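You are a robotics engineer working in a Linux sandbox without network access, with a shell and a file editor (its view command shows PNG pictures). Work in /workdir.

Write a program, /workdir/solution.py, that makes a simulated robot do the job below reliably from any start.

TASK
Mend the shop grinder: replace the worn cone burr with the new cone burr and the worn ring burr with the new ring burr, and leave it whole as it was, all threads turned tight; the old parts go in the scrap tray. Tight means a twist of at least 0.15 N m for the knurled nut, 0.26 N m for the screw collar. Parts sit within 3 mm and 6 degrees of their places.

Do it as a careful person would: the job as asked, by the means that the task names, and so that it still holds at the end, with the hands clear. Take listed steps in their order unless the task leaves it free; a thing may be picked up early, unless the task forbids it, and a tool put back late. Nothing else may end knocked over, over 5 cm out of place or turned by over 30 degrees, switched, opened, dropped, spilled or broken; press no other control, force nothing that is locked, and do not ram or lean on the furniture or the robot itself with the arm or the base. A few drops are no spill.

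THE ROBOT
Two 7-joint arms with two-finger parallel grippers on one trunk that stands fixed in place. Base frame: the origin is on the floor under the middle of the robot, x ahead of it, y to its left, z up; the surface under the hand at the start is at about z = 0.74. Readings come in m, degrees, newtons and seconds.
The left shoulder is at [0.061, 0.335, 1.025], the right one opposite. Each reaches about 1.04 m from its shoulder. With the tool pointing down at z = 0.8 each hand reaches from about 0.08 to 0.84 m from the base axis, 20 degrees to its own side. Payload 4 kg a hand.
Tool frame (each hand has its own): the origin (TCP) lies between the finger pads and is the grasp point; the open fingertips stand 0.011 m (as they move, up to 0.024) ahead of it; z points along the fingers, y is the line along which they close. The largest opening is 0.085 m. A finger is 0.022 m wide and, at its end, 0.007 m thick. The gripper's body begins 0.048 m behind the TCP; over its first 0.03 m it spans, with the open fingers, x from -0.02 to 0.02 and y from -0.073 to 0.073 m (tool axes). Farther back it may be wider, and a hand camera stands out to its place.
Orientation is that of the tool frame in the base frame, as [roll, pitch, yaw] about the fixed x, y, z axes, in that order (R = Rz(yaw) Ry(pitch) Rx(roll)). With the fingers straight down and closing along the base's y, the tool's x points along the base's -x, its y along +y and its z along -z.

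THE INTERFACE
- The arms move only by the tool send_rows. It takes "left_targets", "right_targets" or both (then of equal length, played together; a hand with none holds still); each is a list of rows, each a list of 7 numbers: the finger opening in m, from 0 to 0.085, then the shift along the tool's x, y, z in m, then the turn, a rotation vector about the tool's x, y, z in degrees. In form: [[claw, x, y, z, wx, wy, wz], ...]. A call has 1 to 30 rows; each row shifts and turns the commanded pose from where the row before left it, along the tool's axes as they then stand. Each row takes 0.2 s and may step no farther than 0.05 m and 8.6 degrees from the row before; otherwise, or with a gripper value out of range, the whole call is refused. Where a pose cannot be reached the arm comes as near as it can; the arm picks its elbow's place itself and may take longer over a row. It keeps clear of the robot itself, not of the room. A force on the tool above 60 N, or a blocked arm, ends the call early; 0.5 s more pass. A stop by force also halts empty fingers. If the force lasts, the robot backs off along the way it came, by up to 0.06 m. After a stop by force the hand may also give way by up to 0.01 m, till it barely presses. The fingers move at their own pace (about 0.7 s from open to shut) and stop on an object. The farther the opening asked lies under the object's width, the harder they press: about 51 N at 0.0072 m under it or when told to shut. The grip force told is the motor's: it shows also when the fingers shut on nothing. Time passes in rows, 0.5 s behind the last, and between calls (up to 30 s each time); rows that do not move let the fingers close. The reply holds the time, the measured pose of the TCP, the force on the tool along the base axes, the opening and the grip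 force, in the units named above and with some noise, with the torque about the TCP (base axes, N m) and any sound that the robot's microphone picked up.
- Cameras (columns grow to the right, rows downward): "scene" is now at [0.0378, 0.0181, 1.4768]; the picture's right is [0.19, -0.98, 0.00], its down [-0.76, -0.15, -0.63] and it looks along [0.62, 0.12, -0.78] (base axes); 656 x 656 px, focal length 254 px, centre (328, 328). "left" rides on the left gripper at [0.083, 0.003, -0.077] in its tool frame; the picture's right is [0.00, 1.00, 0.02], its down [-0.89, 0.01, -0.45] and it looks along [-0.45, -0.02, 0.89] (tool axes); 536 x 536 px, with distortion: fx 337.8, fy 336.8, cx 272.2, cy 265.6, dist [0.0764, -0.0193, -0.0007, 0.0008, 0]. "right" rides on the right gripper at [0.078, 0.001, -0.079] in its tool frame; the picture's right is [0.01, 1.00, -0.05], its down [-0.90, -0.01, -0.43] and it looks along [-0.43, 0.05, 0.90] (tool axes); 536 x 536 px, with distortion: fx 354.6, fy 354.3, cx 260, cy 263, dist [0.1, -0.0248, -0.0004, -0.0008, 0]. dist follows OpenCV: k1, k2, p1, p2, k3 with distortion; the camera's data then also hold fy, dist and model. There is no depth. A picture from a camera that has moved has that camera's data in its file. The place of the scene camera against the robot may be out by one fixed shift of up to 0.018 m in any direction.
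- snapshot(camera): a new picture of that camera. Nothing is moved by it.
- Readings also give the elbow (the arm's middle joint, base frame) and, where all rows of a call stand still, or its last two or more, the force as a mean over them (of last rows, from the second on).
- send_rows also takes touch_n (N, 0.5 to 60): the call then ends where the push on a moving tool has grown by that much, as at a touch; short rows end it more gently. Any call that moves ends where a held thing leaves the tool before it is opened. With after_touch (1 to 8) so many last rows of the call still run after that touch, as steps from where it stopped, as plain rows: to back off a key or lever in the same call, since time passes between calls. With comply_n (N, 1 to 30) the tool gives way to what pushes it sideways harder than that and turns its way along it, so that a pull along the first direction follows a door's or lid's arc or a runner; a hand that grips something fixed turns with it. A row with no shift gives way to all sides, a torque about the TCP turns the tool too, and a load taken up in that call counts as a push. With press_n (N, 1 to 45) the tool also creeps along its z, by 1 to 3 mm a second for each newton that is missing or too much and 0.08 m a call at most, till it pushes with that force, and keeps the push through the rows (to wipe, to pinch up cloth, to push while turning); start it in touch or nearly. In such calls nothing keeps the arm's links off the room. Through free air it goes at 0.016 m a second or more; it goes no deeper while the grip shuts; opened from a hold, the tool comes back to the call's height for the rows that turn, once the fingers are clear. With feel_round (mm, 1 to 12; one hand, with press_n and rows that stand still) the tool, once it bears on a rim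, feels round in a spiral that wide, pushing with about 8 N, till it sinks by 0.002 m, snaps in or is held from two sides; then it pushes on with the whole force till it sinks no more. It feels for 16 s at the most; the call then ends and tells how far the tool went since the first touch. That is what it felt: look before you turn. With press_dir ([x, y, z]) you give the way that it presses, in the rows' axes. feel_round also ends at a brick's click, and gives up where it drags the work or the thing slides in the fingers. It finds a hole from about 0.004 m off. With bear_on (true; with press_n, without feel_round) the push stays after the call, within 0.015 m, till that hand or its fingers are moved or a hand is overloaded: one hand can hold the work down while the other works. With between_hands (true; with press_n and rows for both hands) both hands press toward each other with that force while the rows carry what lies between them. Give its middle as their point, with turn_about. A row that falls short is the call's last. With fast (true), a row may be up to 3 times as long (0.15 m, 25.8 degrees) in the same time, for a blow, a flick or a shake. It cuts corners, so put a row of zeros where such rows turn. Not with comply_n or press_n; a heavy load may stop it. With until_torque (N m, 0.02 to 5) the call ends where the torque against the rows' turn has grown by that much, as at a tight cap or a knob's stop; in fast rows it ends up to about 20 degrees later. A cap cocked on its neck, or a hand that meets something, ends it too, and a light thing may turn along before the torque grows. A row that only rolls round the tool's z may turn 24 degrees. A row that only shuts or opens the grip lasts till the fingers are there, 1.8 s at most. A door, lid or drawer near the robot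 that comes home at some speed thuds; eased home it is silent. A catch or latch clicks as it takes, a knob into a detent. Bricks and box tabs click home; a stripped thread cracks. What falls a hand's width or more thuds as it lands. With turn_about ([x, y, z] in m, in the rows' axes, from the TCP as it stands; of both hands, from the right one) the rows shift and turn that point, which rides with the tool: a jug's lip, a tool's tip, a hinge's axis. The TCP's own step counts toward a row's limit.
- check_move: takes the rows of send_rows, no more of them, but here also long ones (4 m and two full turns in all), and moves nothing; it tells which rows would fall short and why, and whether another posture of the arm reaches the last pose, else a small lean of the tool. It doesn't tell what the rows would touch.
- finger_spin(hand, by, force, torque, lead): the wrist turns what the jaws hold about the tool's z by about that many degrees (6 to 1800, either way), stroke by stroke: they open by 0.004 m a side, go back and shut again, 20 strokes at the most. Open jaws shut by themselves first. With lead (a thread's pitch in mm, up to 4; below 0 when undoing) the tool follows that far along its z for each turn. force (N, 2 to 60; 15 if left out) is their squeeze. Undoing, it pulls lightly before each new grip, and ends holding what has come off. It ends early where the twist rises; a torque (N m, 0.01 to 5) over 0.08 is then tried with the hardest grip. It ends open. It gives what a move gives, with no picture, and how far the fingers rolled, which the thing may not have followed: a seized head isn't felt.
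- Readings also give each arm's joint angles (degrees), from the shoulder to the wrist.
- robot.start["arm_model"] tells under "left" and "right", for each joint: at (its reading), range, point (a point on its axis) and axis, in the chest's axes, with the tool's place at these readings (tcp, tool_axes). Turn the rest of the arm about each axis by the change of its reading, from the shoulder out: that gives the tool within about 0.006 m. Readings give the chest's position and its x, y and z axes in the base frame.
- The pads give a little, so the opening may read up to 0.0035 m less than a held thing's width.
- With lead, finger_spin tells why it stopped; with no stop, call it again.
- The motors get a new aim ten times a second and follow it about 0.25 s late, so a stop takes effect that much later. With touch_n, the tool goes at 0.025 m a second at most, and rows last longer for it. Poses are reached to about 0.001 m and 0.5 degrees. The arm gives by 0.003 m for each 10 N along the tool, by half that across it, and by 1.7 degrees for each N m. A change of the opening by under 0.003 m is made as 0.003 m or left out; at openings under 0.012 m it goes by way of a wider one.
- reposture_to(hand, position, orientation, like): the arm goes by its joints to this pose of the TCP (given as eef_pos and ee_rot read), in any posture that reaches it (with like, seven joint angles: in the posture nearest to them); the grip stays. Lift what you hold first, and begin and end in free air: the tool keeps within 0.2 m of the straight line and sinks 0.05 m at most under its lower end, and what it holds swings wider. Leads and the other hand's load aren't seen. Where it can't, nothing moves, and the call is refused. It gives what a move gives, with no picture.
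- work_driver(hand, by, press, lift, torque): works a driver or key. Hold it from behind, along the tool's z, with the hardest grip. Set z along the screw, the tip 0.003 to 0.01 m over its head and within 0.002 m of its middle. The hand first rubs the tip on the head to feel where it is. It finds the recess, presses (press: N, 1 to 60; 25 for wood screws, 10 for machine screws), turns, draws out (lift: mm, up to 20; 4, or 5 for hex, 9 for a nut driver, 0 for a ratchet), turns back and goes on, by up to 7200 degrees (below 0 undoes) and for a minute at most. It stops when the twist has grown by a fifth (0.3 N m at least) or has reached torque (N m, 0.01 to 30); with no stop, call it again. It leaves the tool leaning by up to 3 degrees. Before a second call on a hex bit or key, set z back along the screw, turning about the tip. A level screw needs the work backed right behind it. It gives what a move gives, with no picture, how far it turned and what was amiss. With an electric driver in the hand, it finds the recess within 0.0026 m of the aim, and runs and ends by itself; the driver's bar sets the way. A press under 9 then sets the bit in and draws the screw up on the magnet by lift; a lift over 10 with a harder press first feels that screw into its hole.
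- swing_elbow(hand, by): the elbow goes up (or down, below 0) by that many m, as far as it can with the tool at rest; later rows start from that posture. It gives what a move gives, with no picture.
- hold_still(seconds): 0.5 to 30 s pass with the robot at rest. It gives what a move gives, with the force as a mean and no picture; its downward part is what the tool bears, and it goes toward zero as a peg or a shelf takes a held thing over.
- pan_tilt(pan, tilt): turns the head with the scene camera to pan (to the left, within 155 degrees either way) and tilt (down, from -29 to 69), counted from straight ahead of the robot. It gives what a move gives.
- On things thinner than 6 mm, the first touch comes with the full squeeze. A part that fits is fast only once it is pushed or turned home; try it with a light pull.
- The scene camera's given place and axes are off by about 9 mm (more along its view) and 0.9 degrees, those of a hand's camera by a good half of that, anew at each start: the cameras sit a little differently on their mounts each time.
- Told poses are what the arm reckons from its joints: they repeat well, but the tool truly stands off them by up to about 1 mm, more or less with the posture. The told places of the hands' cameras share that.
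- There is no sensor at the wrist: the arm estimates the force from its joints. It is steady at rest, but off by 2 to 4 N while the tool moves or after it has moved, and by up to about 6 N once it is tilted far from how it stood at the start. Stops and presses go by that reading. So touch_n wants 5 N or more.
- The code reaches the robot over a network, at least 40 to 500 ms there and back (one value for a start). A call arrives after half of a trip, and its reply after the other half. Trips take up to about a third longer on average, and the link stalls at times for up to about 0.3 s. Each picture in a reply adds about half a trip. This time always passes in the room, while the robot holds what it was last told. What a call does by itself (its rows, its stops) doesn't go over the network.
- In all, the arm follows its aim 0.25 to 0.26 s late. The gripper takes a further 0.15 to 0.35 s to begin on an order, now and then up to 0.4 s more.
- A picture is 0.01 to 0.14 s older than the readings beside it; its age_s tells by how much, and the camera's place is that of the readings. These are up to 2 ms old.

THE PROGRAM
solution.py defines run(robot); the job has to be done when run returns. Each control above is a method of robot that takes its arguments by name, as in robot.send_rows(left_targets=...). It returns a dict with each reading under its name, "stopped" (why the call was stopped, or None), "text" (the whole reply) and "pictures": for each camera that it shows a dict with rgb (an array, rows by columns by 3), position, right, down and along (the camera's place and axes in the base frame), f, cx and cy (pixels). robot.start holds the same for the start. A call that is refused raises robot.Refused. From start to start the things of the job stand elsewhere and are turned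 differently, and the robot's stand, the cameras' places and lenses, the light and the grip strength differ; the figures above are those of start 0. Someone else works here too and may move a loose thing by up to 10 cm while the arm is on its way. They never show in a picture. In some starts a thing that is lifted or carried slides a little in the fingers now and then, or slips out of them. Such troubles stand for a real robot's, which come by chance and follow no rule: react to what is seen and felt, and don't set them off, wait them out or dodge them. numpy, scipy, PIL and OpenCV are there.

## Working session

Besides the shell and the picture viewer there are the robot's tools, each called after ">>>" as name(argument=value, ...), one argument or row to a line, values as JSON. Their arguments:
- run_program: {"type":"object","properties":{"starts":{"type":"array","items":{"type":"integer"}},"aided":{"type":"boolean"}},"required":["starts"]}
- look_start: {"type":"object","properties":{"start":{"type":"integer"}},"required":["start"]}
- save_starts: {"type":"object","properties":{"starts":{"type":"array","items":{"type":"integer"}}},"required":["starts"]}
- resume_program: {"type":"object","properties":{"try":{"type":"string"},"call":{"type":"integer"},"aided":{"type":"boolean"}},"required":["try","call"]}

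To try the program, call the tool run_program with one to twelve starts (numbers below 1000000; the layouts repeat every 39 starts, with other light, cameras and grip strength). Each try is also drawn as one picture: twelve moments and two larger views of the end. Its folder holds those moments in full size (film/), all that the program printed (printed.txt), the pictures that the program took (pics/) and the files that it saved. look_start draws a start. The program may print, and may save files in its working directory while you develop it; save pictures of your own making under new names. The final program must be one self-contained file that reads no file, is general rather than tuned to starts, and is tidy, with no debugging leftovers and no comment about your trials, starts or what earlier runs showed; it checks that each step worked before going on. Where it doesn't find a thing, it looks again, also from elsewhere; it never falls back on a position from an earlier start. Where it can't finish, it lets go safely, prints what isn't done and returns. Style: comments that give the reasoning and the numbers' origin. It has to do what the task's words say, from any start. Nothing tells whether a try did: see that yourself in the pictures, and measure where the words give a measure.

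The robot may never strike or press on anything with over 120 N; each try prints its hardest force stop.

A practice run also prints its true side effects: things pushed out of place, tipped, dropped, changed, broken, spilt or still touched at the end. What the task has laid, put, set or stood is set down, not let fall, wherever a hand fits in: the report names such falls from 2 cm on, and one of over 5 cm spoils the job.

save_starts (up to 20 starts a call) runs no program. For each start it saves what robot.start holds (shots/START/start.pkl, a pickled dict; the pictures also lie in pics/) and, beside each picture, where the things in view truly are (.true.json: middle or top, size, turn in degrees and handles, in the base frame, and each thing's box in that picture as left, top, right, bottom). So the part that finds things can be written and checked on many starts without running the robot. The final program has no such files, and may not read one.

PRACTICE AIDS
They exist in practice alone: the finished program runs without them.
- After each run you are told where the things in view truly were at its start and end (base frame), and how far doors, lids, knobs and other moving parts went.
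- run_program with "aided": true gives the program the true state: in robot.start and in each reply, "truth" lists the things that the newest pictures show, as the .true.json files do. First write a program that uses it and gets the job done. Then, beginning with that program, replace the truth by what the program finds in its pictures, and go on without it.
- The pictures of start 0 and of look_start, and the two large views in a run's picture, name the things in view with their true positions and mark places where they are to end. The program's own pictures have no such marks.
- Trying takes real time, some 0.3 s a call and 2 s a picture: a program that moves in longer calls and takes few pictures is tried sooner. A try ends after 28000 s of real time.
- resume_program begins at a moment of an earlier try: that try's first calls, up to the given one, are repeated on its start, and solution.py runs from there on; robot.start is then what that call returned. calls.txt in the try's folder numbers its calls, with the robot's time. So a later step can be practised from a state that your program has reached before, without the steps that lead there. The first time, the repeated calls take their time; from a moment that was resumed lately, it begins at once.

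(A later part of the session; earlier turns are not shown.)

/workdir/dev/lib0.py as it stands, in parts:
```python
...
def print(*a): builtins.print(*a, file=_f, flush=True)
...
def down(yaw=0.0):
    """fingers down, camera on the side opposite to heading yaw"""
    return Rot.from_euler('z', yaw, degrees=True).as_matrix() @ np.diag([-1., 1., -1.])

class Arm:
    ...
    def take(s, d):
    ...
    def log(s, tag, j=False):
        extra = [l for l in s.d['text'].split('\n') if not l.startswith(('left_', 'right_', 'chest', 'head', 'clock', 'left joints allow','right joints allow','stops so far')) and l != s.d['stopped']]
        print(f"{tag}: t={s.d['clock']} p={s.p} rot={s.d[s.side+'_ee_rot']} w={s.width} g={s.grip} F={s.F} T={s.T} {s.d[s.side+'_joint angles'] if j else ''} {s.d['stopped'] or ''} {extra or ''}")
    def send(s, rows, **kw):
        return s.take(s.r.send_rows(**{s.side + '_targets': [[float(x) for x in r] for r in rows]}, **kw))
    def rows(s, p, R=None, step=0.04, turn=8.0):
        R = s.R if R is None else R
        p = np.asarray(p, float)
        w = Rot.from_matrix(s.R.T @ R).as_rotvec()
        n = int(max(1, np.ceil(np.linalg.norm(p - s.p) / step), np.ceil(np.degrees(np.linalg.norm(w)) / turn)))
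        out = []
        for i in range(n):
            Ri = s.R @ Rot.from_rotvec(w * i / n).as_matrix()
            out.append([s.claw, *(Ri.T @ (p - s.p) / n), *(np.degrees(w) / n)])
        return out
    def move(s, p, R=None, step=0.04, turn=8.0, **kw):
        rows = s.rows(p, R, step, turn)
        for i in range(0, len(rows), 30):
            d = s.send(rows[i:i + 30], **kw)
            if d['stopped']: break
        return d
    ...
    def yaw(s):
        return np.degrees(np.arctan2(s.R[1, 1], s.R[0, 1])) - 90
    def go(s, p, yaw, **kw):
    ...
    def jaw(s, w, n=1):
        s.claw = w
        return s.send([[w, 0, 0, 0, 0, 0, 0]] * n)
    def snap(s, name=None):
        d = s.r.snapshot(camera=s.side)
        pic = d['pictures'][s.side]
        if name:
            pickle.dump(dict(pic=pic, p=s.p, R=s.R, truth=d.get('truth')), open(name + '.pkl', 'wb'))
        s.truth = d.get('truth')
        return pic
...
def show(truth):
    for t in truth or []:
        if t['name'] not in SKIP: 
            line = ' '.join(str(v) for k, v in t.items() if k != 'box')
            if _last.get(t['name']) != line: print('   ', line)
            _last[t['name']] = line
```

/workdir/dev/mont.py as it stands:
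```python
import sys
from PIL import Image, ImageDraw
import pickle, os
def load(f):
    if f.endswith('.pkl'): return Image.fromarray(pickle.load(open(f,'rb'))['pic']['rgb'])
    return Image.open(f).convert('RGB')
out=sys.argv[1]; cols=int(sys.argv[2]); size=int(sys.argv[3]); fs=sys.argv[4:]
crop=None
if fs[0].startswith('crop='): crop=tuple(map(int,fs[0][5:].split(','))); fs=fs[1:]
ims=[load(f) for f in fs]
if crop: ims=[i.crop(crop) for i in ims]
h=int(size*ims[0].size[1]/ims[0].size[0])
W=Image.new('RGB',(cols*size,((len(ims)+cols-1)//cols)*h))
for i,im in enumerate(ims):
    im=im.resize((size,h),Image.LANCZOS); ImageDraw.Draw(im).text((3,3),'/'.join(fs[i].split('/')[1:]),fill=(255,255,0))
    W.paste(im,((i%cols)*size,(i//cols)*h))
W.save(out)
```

View /workdir/pics/a.png

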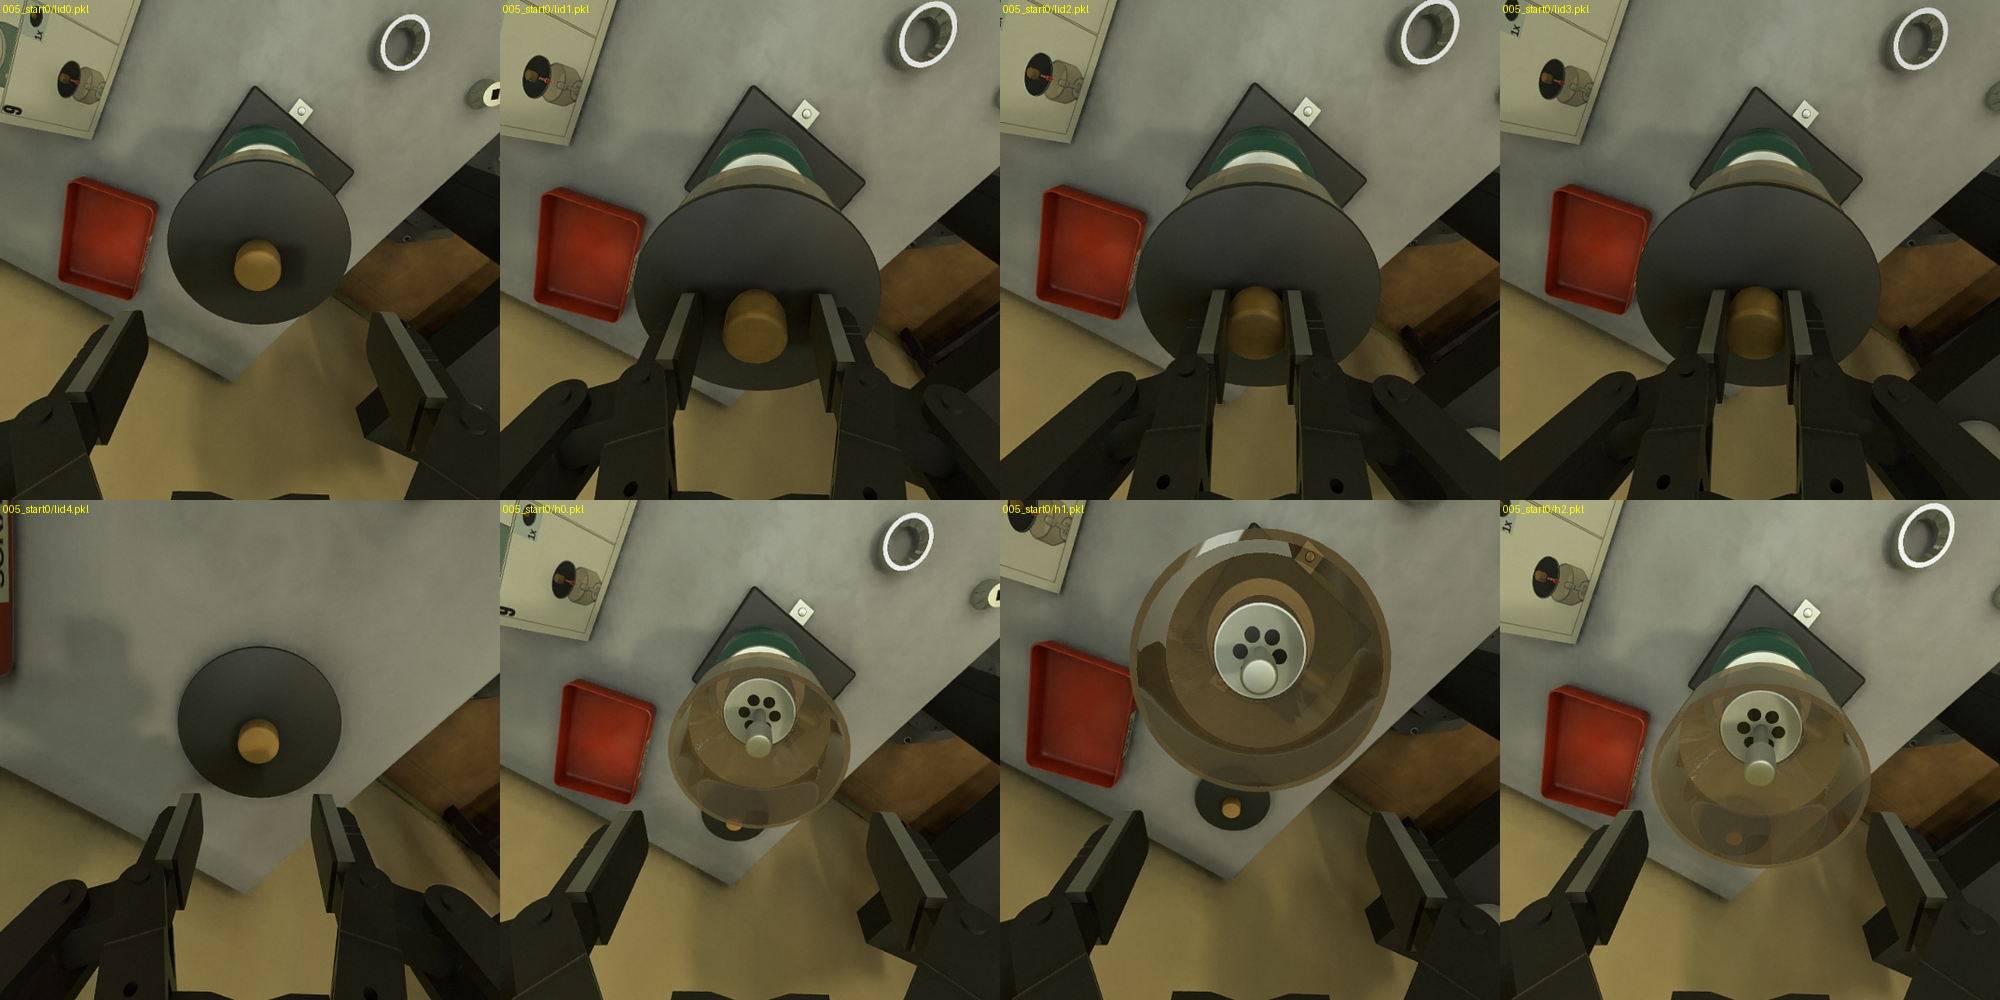

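```bash
cd /workdir; python3 - <<'E'
s=open('dev/lib0.py').read()
s=s.replace("        s.n = 0\n","        s.sync()\n    def sync(s):\n        s.q, s.Q = s.p.copy(), s.R.copy()\n")
s=s.replace("""        return s.take(s.r.send_rows(**{s.side + '_targets': [[float(x) for x in r] for r in rows]}, **kw))""","""        d = s.take(s.r.send_rows(**{s.side + '_targets': [[float(x) for x in r] for r in rows]}, **kw))
        for r in rows:
            s.q = s.q + s.Q @ r[1:4]
            s.Q = s.Q @ Rot.from_rotvec(r[4:], degrees=True).as_matrix()
        if d['stopped'] and "row's line" in d['stopped'] and 'touch_n' in kw: s.q[2] = s.p[2]
        elif d['stopped'] or 'out of reach' in d['text'] or 'press_n' in kw or 'comply_n' in kw: s.sync()
        return d
    def spin(s, **kw):
        s.take(s.r.finger_spin(hand=s.side, **kw)); s.sync(); s.claw = min(0.085, s.width - (0.004 if s.grip > 3 else 0))""")
s=s.replace("""        R = s.R if R is None else R
        p = np.asarray(p, float)
        w = Rot.from_matrix(s.R.T @ R).as_rotvec()
        n = int(max(1, np.ceil(np.linalg.norm(p - s.p) / step)""","""        R = s.Q if R is None else R
        p = np.asarray(p, float)
        w = Rot.from_matrix(s.Q.T @ R).as_rotvec()
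        n = int(max(1, np.ceil(np.linalg.norm(p - s.q) / step)""").replace("Ri = s.R @","Ri = s.Q @").replace("(Ri.T @ (p - s.p) / n)","(Ri.T @ (p - s.q) / n)")
open('dev/lib0.py','w').write(s)
E
cat > dev/p3.py <<'E'
def run(robot):
    a = Arm(robot, 'left')
    G = np.array([0.6,0.106,0])
    R = down(120); off = R[:,1]*0.0478
    if off[0]>0: off=-off
    a.claw=0.025
    a.move(G+off+Z*1.02,R); a.log('above'); a.move(G+off+Z*0.982,step=0.01); a.log('at'); a.snap('a0')
    a.jaw(0.0); a.log('grip'); a.snap('a1'); show(a.truth)
    a.move(G+off+Z*0.986,step=0.002); a.log('lift'); 
    a.move(G+off+Z*1.01,step=0.004); a.log('lift'); a.snap('a2'); show(a.truth)
    P=np.array([0.62,0.25,0])
    a.move(P+off+Z*1.01); a.move(P+off+Z*0.84); a.move(P+off+Z*0.82,touch_n=6); a.log('set')
    a.jaw(0.025); a.log('open'); a.move(P+off+Z*0.97); a.jaw(0.085); a.snap('a3'); show(a.truth)
    a.move(G+Z*0.97); a.snap('a4'); show(a.truth)
    a.move(G+Z*0.935-R[:,0]*0.05); a.snap('a5'); show(a.truth)
    a.move(G+Z*0.935); a.snap('a6');  a.jaw(0.07); a.move(G+Z*0.905); a.log('at collar',1)
    a.spin(by=-360,force=40,lead=-2); a.log('spin',1); a.snap('a7'); show(a.truth)
E
cat dev/lib0.py dev/p3.py > solution.py
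```

```text
(no output)
```

>>> resume_program(
  try="005_start0",
  call=25,
  aided=true,
)

```text
start 0: the program ran to its end; ended at 93 s after 25 calls; force stops 0; side effects: the hand isn't clear of gr collar; picture: runs/006_start0/film.png
truly, at the start (base frame, m): new cone burr middle [0.427, -0.076, 0.752], turned 128.0 degrees; new ring burr middle [0.537, -0.068, 0.751], turned 138.0 degrees; bean hopper middle [0.6, 0.106, 0.939], turned -98.0 degrees; hopper lid middle [0.6, 0.106, 0.992], turned -98.0 degrees; screw collar middle [0.6, 0.106, 0.88], turned -98.0 degrees; scrap tray top [0.73, 0.3, 0.743], turned -81.0 degrees; outlet gate middle [0.414, -0.195, 0.782], turned -134.0 degrees; slotted block middle [0.414, -0.195, 0.751], turned -134.0 degrees; white bush middle [0.523, -0.228, 0.753], turned -120.0 degrees
truly, at the end (base frame, m): new cone burr middle [0.427, -0.076, 0.752], turned 128.0 degrees; new ring burr middle [0.537, -0.068, 0.751], turned 138.0 degrees; bean hopper middle [0.621, 0.251, 0.783], turned -97.0 degrees; finger guard middle [0.621, 0.251, 0.782], turned -98.0 degrees; hopper lid middle [0.521, 0.32, 0.755], turned -98.0 degrees; knurled nut middle [0.6, 0.106, 0.895], turned -98.0 degrees; screw collar middle [0.6, 0.106, 0.881], turned -96.0 degrees; worn cone burr middle [0.6, 0.106, 0.867], turned -98.0 degrees; worn ring burr middle [0.6, 0.106, 0.866], turned -98.0 degrees; scrap tray middle [0.73, 0.3, 0.754], turned -81.0 degrees; leaflet middle [0.877, -0.03, 0.872], turned -93.0 degrees; outlet gate middle [0.414, -0.195, 0.782], turned -134.0 degrees; white bush middle [0.523, -0.228, 0.753], turned -120.0 degrees; star knob middle [0.66, -0.244, 0.755], turned -58.0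 degrees; slotted block middle [0.414, -0.195, 0.751], turned -134.0 degrees; brass arm middle [0.514, -0.383, 0.761], turned -8.0 degrees
```

```bash
cd /workdir; r=$(ls -d runs/* | tail -1); cat $r/log.txt; tail -5 $r/calls.txt; python3 dev/mont.py pics/a.png 4 500 $r/a*.pkl
```

```text
above: t=33.5 p=[0.5577 0.0833 1.0212] rot=[179.9, 0.1, -60.0] w=0.0249 g=0.0 F=[-0.4  1.  -1.4] T=[-0.08 -0.02 -0.08]   
at: t=35.0 p=[0.5587 0.0831 0.9826] rot=[179.8, 0.1, -60.0] w=0.0249 g=0.0 F=[-0.7 -0.1  0.9] T=[ 0.05 -0.2  -0.03]   
grip: t=37.2 p=[0.5585 0.0829 0.9827] rot=[179.6, 0.1, -60.0] w=0.0033 g=46.0 F=[-0.9 -0.7  0.9] T=[ 0.05 -0.07 -0.05]   
    new cone burr [0.427, -0.076, 0.752] [0.03, 0.03, 0.024] 128.0 0 [0.74, 0.764]
    new ring burr [0.537, -0.068, 0.751] [0.045, 0.046, 0.022] 138.0 0 [0.74, 0.762]
    bean hopper [0.601, 0.107, 0.94] [0.1, 0.1, 0.087] -97.0 0 [0.896, 0.984]
    finger guard [0.601, 0.107, 0.939] [0.054, 0.054, 0.061] -97.0 0 [0.908, 0.97]
    hopper lid [0.521, 0.32, 0.755] [0.104, 0.104, 0.031] -98.0 0 [0.74, 0.771]
    screw collar [0.6, 0.106, 0.88] [0.06, 0.06, 0.048] -98.0 0 [0.856, 0.904]
lift: t=38.5 p=[0.5581 0.0833 0.9876] rot=[179.7, 0.1, -60.0] w=0.0033 g=46.3 F=[-1.6 -0.2 -0.9] T=[-0.01 -0.26 -0.05]   
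lift: t=40.4 p=[0.5579 0.0832 1.0109] rot=[179.7, 0.1, -60.0] w=0.0033 g=45.8 F=[-0.2  0.4 -2. ] T=[-0.06  0.01 -0.06]   
    bean hopper [0.6, 0.107, 0.968] [0.1, 0.1, 0.087] -97.0 0 [0.924, 1.012]
    finger guard [0.6, 0.107, 0.967] [0.054, 0.054, 0.061] -97.0 0 [0.936, 0.998]
set: t=45.1 p=[0.5787 0.2268 0.8256] rot=[-179.7, 0.0, -60.3] w=0.0033 g=45.7 F=[0.6 0.6 0.2] T=[-0.13  0.06 -0.05]  stopped in row 1 (left hand): the force on the tool changed by as much as was asked; the commanded pose now lies on the row's line, as far along as the tool got 
open: t=46.2 p=[0.5787 0.2268 0.8255] rot=[179.8, 0.2, -60.3] w=0.0249 g=0.1 F=[0.2 0.4 0.5] T=[-0.11 -0.05 -0.03]   
    spacer ring [0.6, 0.106, 0.883] [0.019, 0.019, 0.007] -98.0 0 [0.879, 0.887]
    bean hopper [0.621, 0.251, 0.783] [0.1, 0.1, 0.087] -97.0 0 [0.74, 0.827]
    finger guard [0.621, 0.251, 0.782] [0.054, 0.054, 0.061] -98.0 0 [0.752, 0.813]
    knurled nut [0.6, 0.106, 0.895] [0.021, 0.021, 0.017] -98.0 0 [0.887, 0.903]
    worn cone burr [0.6, 0.106, 0.867] [0.03, 0.03, 0.024] -98.0 0 [0.855, 0.879]
    worn ring burr [0.6, 0.106, 0.866] [0.045, 0.046, 0.022] -98.0 0 [0.855, 0.877]
at collar: t=54.9 p=[0.5997 0.1066 0.9054] rot=[-180.0, 0.0, -60.3] w=0.0705 g=0.0 F=[-0.9 -0.3 -1.2] T=[ 0.03 -0.1  -0.05] [25.3, 43.6, 5.9, 67.7, -4.3, 68.8, 40.8]  
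spin: t=92.9 p=[0.5993 0.1058 0.906 ] rot=[-179.8, -0.1, 119.5] w=0.0639 g=0.0 F=[-0.6  0.3 -1.3] T=[-0.06 -0.13 -0.12] [41.5, 47.7, 40.3, 68.2, -29.9, 74.3, -122.4]  ['fingers rolled: -360.0', 'strokes: 4']
    screw collar [0.6, 0.106, 0.881] [0.06, 0.06, 0.048] -96.0 0 [0.857, 0.905]
46 52.7 s snapshot
47 54.1 s send_rows
48 54.9 s send_rows
49 92.9 s finger_spin
50 93.0 s snapshot
```

View /workdir/pics/a.png

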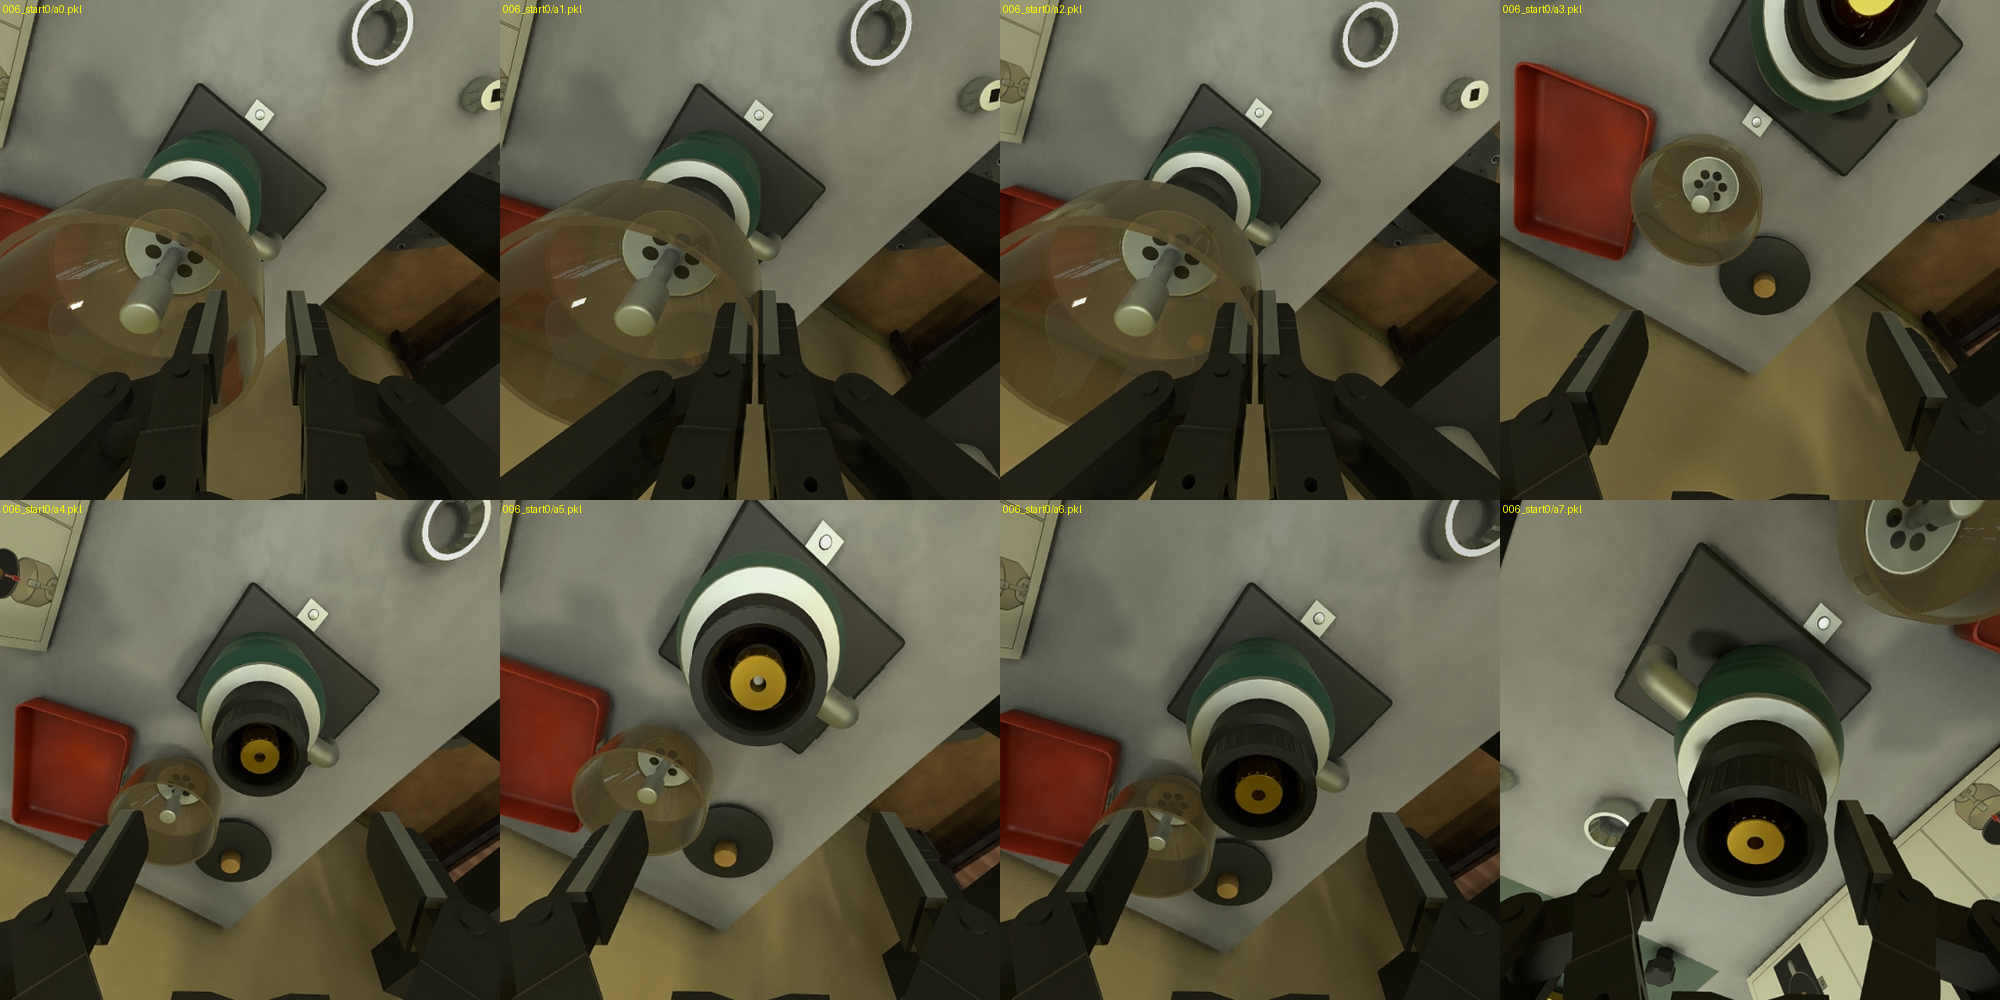

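```bash
cd /workdir; cat >> dev/lib0.py <<'E'

def roll(a, deg, dz=0.0, step=20, **kw):
    n = int(np.ceil(abs(deg) / step))
    return a.send([[a.claw, 0, 0, dz / n, 0, 0, deg / n]] * n, **kw)
def tr(a): show(a.d.get('truth'))
E
cat > dev/p4.py <<'E'
def run(robot):
    a = Arm(robot, 'left')
    G = np.array([0.6,0.106,0])
    a.go(G+Z*0.906,120); a.log('back',1); tr(a)
    for i in range(10):
        a.jaw(0.045); a.log('grip')
        roll(a,-180,-0.0006); a.log('rolled',1); tr(a)
        z=a.p[2]; q=a.q.copy()
        a.move(q+Z*0.003); a.log('pull'); tr(a)
        if a.p[2]-z>0.002: break
        a.move(q)
        a.jaw(0.066); roll(a,180)
    a.move(G+Z*0.97,step=0.005); a.log('up'); a.snap('a0'); show(a.truth)
    P=np.array([0.46,0.2,0])
    a.go(P+Z*0.97,120); a.move(P+Z*0.80); a.move(P+Z*0.78,touch_n=6); a.log('set',1)
    a.jaw(0.07); a.move(P+Z*0.85); a.jaw(0.085); a.snap('a1'); show(a.truth)
    a.move(P+Z*0.95); R=a.Q
    a.move(G+Z*0.935-R[:,0]*0.06); a.snap('a2'); show(a.truth)
    a.move(G+Z*0.92); a.snap('a3')
    a.go(G+Z*0.92,300); a.snap('a4')
E
cat dev/lib0.py dev/p4.py > solution.py
```

```text
(no output)
```

>>> resume_program(
  try="006_start0",
  call=50,
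  aided=true,
)

```text
start 0: the program ran to its end; ended at 231 s after 79 calls; force stops 0; side effects: the hand isn't clear of gr collar; gr collar was turned back after it was tightened; picture: runs/007_start0/film.png
truly, at the start (base frame, m): new cone burr middle [0.427, -0.076, 0.752], turned 128.0 degrees; new ring burr middle [0.537, -0.068, 0.751], turned 138.0 degrees; bean hopper middle [0.6, 0.106, 0.939], turned -98.0 degrees; hopper lid middle [0.6, 0.106, 0.992], turned -98.0 degrees; screw collar middle [0.6, 0.106, 0.88], turned -98.0 degrees; scrap tray top [0.73, 0.3, 0.743], turned -81.0 degrees; outlet gate middle [0.414, -0.195, 0.782], turned -134.0 degrees; slotted block middle [0.414, -0.195, 0.751], turned -134.0 degrees; white bush middle [0.523, -0.228, 0.753], turned -120.0 degrees
truly, at the end (base frame, m): new cone burr middle [0.427, -0.076, 0.752], turned 128.0 degrees; new ring burr middle [0.537, -0.068, 0.751], turned 138.0 degrees; bean hopper middle [0.621, 0.251, 0.783], turned -97.0 degrees; finger guard middle [0.621, 0.251, 0.782], turned -98.0 degrees; hopper lid middle [0.521, 0.32, 0.755], turned -98.0 degrees; knurled nut middle [0.6, 0.106, 0.895], turned -98.0 degrees; screw collar middle [0.6, 0.106, 0.885], turned -95.0 degrees; worn ring burr middle [0.6, 0.106, 0.866], turned -98.0 degrees; scrap tray middle [0.73, 0.3, 0.754], turned -81.0 degrees; leaflet middle [0.877, -0.03, 0.872], turned -93.0 degrees; outlet gate middle [0.414, -0.195, 0.782], turned -134.0 degrees; white bush middle [0.523, -0.228, 0.753], turned -120.0 degrees; star knob middle [0.66, -0.244, 0.755], turned -58.0 degrees; slotted block middle [0.414, -0.195, 0.751], turned -134.0 degrees; brass arm middle [0.514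, -0.383, 0.761], turned -8.0 degrees; steel arm middle [0.522, -0.323, 0.753], turned -8.0 degrees
```

```bash
cd /workdir; r=$(ls -d runs/* | tail -1); cat $r/log.txt; tail -2 $r/calls.txt; python3 dev/mont.py pics/a.png 3 600 $r/a*.pkl
```

```text
back: t=99.1 p=[0.5991 0.106  0.9062] rot=[-179.9, 0.0, -60.2] w=0.0639 g=0.1 F=[-0.5  0.   0. ] T=[ 0.04 -0.06  0.01] [21.3, 43.7, -2.3, 67.5, 1.8, 68.8, 36.6]  
    new cone burr [0.427, -0.076, 0.752] [0.03, 0.03, 0.024] 128.0 0 [0.74, 0.764]
    new ring burr [0.537, -0.068, 0.751] [0.045, 0.046, 0.022] 138.0 0 [0.74, 0.762]
    bean hopper [0.621, 0.251, 0.783] [0.1, 0.1, 0.087] -97.0 0 [0.74, 0.827]
    finger guard [0.621, 0.251, 0.782] [0.054, 0.054, 0.061] -98.0 0 [0.752, 0.813]
    hopper lid [0.521, 0.32, 0.755] [0.104, 0.104, 0.031] -98.0 0 [0.74, 0.771]
    knurled nut [0.6, 0.106, 0.895] [0.021, 0.021, 0.017] -98.0 0 [0.887, 0.903]
    screw collar [0.6, 0.106, 0.881] [0.06, 0.06, 0.048] -96.0 0 [0.857, 0.905]
    worn cone burr [0.6, 0.106, 0.867] [0.03, 0.03, 0.024] -98.0 0 [0.855, 0.879]
    worn ring burr [0.6, 0.106, 0.866] [0.045, 0.046, 0.022] -98.0 0 [0.855, 0.877]
grip: t=100.8 p=[0.5987 0.1061 0.9062] rot=[180.0, 0.0, -59.7] w=0.0513 g=29.6 F=[-1.1 -0.9  0.4] T=[ 0.07 -0.13  0.01]   
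rolled: t=104.1 p=[0.5997 0.1054 0.9064] rot=[-179.8, 0.2, 120.2] w=0.0513 g=29.6 F=[-0.4 -0.5  0.6] T=[-0.41 -0.12 -0.04] [50.0, 55.1, 64.3, 68.9, -48.5, 82.8, -112.3]  
    screw collar [0.6, 0.106, 0.881] [0.06, 0.06, 0.048] 84.0 0 [0.857, 0.905]
pull: t=104.9 p=[0.5997 0.1053 0.9064] rot=[-179.8, 0.1, 120.2] w=0.0513 g=29.8 F=[ 0.8 -1.4 -3.8] T=[-0.4 -0.2  0. ]   
grip: t=111.3 p=[0.5985 0.1057 0.907 ] rot=[180.0, 0.1, -59.7] w=0.0513 g=29.7 F=[-1.1  1.3 -0.8] T=[-0.27 -0.12 -0.06]   
rolled: t=114.0 p=[0.5995 0.1054 0.9073] rot=[180.0, 0.5, 120.4] w=0.0513 g=30.0 F=[ 1.1 -0.2 -0.4] T=[-0.25 -0.14 -0.01] [50.2, 55.0, 64.5, 69.3, -48.7, 82.6, -112.2]  
    screw collar [0.6, 0.106, 0.881] [0.06, 0.06, 0.048] -96.0 0 [0.857, 0.906]
pull: t=114.8 p=[0.5996 0.1053 0.9073] rot=[-179.9, 0.4, 120.3] w=0.0513 g=29.7 F=[ 1.5 -1.5 -4.1] T=[-0.23 -0.21  0.01]   
grip: t=121.7 p=[0.5989 0.1052 0.9082] rot=[-179.9, -0.1, -59.9] w=0.0513 g=29.8 F=[ 0.2 -2.8 -0.1] T=[ 0.02 -0.05  0.03]   
rolled: t=124.4 p=[0.5992 0.1058 0.9085] rot=[-179.9, 0.2, 120.1] w=0.0513 g=29.6 F=[-1.2  3.8 -0.7] T=[-0.35 -0.17 -0.14] [50.1, 55.1, 64.6, 68.9, -48.5, 83.1, -112.0]  
    screw collar [0.6, 0.106, 0.882] [0.06, 0.06, 0.048] 84.0 0 [0.858, 0.906]
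pull: t=125.2 p=[0.5992 0.1058 0.9086] rot=[-179.9, 0.1, 119.9] w=0.0513 g=30.0 F=[-0.1  2.4 -6.5] T=[-0.33 -0.2  -0.05]   
grip: t=131.7 p=[0.5988 0.1061 0.9092] rot=[179.8, 0.0, -59.8] w=0.0513 g=29.4 F=[-1.  -0.1 -1.3] T=[ 0.04 -0.14 -0.01]   
rolled: t=135.1 p=[0.5994 0.1054 0.9095] rot=[179.9, 0.3, 120.0] w=0.0513 g=29.9 F=[ 0.4 -1.2  0.5] T=[-0.17 -0.36 -0.06] [50.3, 54.9, 64.6, 69.0, -48.4, 82.8, -112.1]  
    screw collar [0.6, 0.106, 0.882] [0.06, 0.06, 0.048] -96.0 0 [0.858, 0.906]
pull: t=135.9 p=[0.5993 0.1054 0.9095] rot=[179.8, 0.3, 119.9] w=0.0513 g=29.5 F=[ 4.1 -2.9 -4.5] T=[-0.16 -0.44 -0.06]   
grip: t=143.6 p=[0.5986 0.1058 0.9095] rot=[-179.9, -0.1, -59.7] w=0.0513 g=29.8 F=[-1.4 -0.1  0.1] T=[ 0.04 -0.25 -0.14]   
rolled: t=146.3 p=[0.5993 0.1056 0.9097] rot=[180.0, 0.1, 120.1] w=0.0513 g=28.9 F=[-1.1  2.6 -1.5] T=[-0.15 -0.4  -0.04] [50.2, 55.0, 64.5, 68.7, -48.2, 83.0, -112.4]  
    screw collar [0.6, 0.106, 0.883] [0.06, 0.06, 0.048] 84.0 0 [0.859, 0.907]
pull: t=147.1 p=[0.5993 0.1056 0.9097] rot=[179.9, 0.1, 120.1] w=0.0513 g=29.2 F=[ 2.   1.7 -7. ] T=[-0.16 -0.45  0.  ]   
grip: t=153.7 p=[0.5989 0.1058 0.9105] rot=[179.9, 0.0, -60.0] w=0.0513 g=29.4 F=[-1.9 -0.7 -0.5] T=[ 0.11 -0.27 -0.07]   
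rolled: t=156.4 p=[0.5996 0.1055 0.9109] rot=[179.9, 0.2, 120.1] w=0.0513 g=29.7 F=[ 2.4  0.8 -1.4] T=[ 0.06 -0.21 -0.09] [50.3, 54.9, 64.6, 68.7, -48.2, 83.1, -112.4]  
    screw collar [0.6, 0.106, 0.883] [0.06, 0.06, 0.048] -96.0 0 [0.859, 0.907]
pull: t=157.1 p=[0.5996 0.1055 0.9109] rot=[179.9, 0.1, 120.2] w=0.0513 g=29.5 F=[ 4.3 -1.1 -5.5] T=[ 0.12 -0.14 -0.1 ]   
grip: t=163.7 p=[0.5989 0.1058 0.9107] rot=[-180.0, 0.1, -60.1] w=0.0513 g=30.1 F=[-1.  -0.3  0.6] T=[ 0.02 -0.13 -0.11]   
rolled: t=166.5 p=[0.5996 0.1054 0.9113] rot=[180.0, 0.2, 120.1] w=0.0513 g=29.8 F=[ 0.1  0.9 -0.4] T=[-0.12 -0.15  0.01] [50.1, 54.8, 64.4, 68.6, -48.1, 83.2, -112.5]  
    screw collar [0.6, 0.106, 0.884] [0.06, 0.06, 0.048] 84.0 0 [0.859, 0.908]
pull: t=167.3 p=[0.5995 0.1054 0.9113] rot=[180.0, 0.2, 120.2] w=0.0513 g=29.7 F=[ 4.3 -1.  -5. ] T=[-0.05 -0.09 -0.03]   
grip: t=174.0 p=[0.5986 0.1057 0.9119] rot=[-179.8, 0.1, -60.0] w=0.0513 g=30.1 F=[ 0.   0.7 -0.4] T=[-0.17 -0.04  0.03]   
rolled: t=176.8 p=[0.5995 0.1054 0.9121] rot=[-179.8, 0.4, 120.2] w=0.0513 g=29.5 F=[ 2.3  2.  -0.7] T=[-0.26 -0.13 -0.04] [50.1, 54.8, 64.8, 68.6, -48.5, 83.5, -112.3]  
    screw collar [0.6, 0.106, 0.884] [0.06, 0.06, 0.048] -96.0 0 [0.86, 0.908]
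pull: t=177.6 p=[0.5995 0.1054 0.9121] rot=[-179.8, 0.3, 120.3] w=0.0513 g=29.8 F=[ 3.2  1.7 -3.4] T=[-0.25 -0.13 -0.02]   
grip: t=184.5 p=[0.599  0.1052 0.913 ] rot=[179.8, 0.0, -60.1] w=0.0513 g=30.0 F=[-1.5  0.3 -1. ] T=[-0.04 -0.19 -0.06]   
rolled: t=187.4 p=[0.5994 0.1055 0.9133] rot=[179.9, 0.0, 120.2] w=0.0507 g=29.7 F=[-1.4  2.1 -0.6] T=[-0.03 -0.35 -0.03] [50.2, 54.8, 64.7, 68.4, -48.0, 83.4, -112.7]  
    screw collar [0.6, 0.106, 0.884] [0.06, 0.06, 0.048] 85.0 0 [0.86, 0.908]
pull: t=188.1 p=[0.5994 0.1055 0.9133] rot=[179.9, 0.0, 120.2] w=0.0507 g=29.7 F=[-0.8  0.7 -5.4] T=[-0.01 -0.38 -0.01]   
grip: t=196.0 p=[0.5985 0.1059 0.9137] rot=[179.8, 0.1, -60.1] w=0.0507 g=29.3 F=[-0.8 -0.1 -0.6] T=[-0.02 -0.04 -0.14]   
rolled: t=198.8 p=[0.5995 0.1051 0.9141] rot=[179.9, 0.3, 120.3] w=0.0507 g=29.6 F=[ 3.5  0.6 -0.4] T=[-0.13 -0.35 -0.06] [50.3, 54.7, 64.9, 68.5, -48.2, 83.4, -112.6]  
    screw collar [0.6, 0.106, 0.885] [0.06, 0.06, 0.048] -95.0 0 [0.861, 0.909]
pull: t=199.5 p=[0.5995 0.1051 0.9141] rot=[179.9, 0.1, 120.3] w=0.0507 g=29.9 F=[ 4.5 -0.1 -5. ] T=[-0.1  -0.37 -0.05]   
up: t=207.6 p=[0.5991 0.1057 0.9722] rot=[-179.9, 0.0, -60.0] w=0.066 g=0.1 F=[-0.3 -0.1 -0.7] T=[ 0.04 -0.05 -0.02]   
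    spacer ring [0.6, 0.106, 0.883] [0.019, 0.019, 0.007] -98.0 0 [0.879, 0.887]
set: t=217.6 p=[0.4593 0.2    0.7796] rot=[-178.0, 0.2, -61.4] w=0.066 g=0.0 F=[-1.6  0.  -0.4] T=[ 0.08 -0.19 -0.03] [-15.6, 52.2, -55.1, 111.0, 60.3, 50.6, -11.4]  ['hardest press of base, trunk or arm so far: 75 N']
128 230.5 s send_rows
129 230.5 s snapshot
```

View /workdir/pics/a.png

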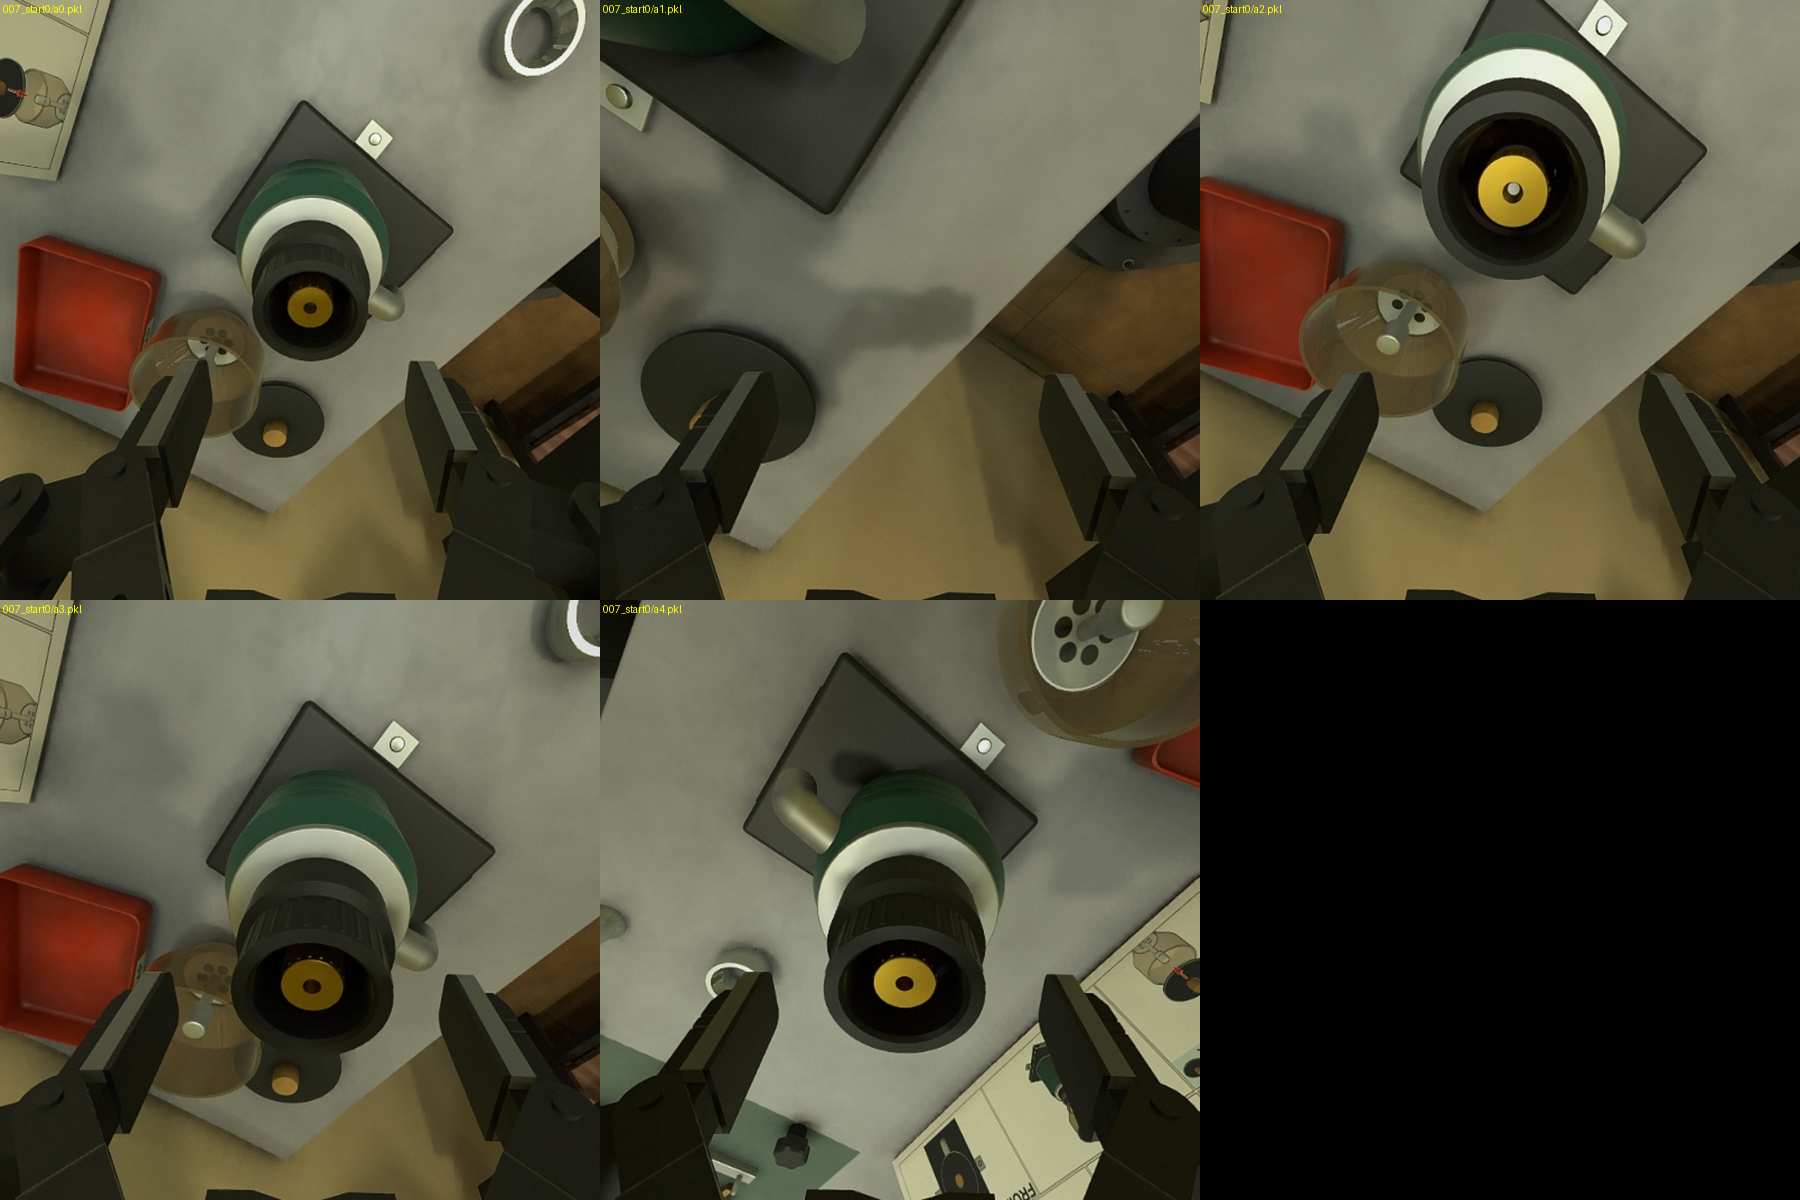

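```bash
cd /workdir; cat > dev/p5.py <<'E'
def run(robot):
    a = Arm(robot, 'left')
    def j(tag): print(tag, a.d['clock'], round(a.yaw()%360), a.d['left_joint angles'], a.d['left_elbow'], np.round((a.p-a.q)*1000,1))
    a.go([0.5,0.1,1.0],120) if 0 else None
    j('start')
    for st in (8,24):
        for k in range(4): roll(a,-48,step=st); j(f'-{st}')
        for k in range(6): roll(a,48,step=st); j(f'+{st}')
        for k in range(2): roll(a,-48,step=st); j(f'-{st}')
    roll(a,-180,step=24); j('-180')
    a.jaw(0.085,5); j('still')
    a.take(robot.swing_elbow(hand='left',by=0.3)); j('swing'); a.log('sw')
    roll(a,270,step=24); j('+270')
    a.take(robot.swing_elbow(hand='left',by=0.3)); j('swing')
    roll(a,-270,step=24,fast=True); j('-270 fast')
    roll(a,270,step=24,fast=True); j('+270 fast')
    roll(a,-120,step=4); j('-120 slow'); roll(a,-120,step=4); j('-120 slow')
E
cat dev/lib0.py dev/p5.py > solution.py
```

```text
(no output)
```

>>> resume_program(
  try="005_start0",
  call=25,
)

```text
start 0: the program ran to its end; ended at 108 s after 33 calls; force stops 0; side effects: none; picture: runs/008_start0/film.png
truly, at the start (base frame, m): new cone burr middle [0.427, -0.076, 0.752], turned 128.0 degrees; new ring burr middle [0.537, -0.068, 0.751], turned 138.0 degrees; bean hopper middle [0.6, 0.106, 0.939], turned -98.0 degrees; hopper lid middle [0.6, 0.106, 0.992], turned -98.0 degrees; screw collar middle [0.6, 0.106, 0.88], turned -98.0 degrees; scrap tray top [0.73, 0.3, 0.743], turned -81.0 degrees; outlet gate middle [0.414, -0.195, 0.782], turned -134.0 degrees; slotted block middle [0.414, -0.195, 0.751], turned -134.0 degrees; white bush middle [0.523, -0.228, 0.753], turned -120.0 degrees
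truly, at the end (base frame, m): new cone burr middle [0.427, -0.076, 0.752], turned 128.0 degrees; new ring burr middle [0.537, -0.068, 0.751], turned 138.0 degrees; bean hopper middle [0.6, 0.106, 0.939], turned -98.0 degrees; finger guard middle [0.6, 0.106, 0.938], turned -98.0 degrees; hopper lid middle [0.521, 0.32, 0.755], turned -98.0 degrees; screw collar middle [0.6, 0.106, 0.88], turned -98.0 degrees; scrap tray top [0.73, 0.3, 0.743], turned -81.0 degrees; scrap tray middle [0.73, 0.3, 0.754], turned -81.0 degrees; leaflet middle [0.877, -0.03, 0.872], turned -93.0 degrees; outlet gate middle [0.414, -0.195, 0.782], turned -134.0 degrees; brass arm middle [0.514, -0.383, 0.761], turned -8.0 degrees; white bush middle [0.523, -0.228, 0.753], turned -120.0 degrees; star knob middle [0.66, -0.244, 0.755], turned -58.0 degrees; steel arm middle [0.522, -0.323, 0.753], turned -8.0 degrees; slotted block middle [0.414, -0.195, 0.751], turned -134.0 degrees
```

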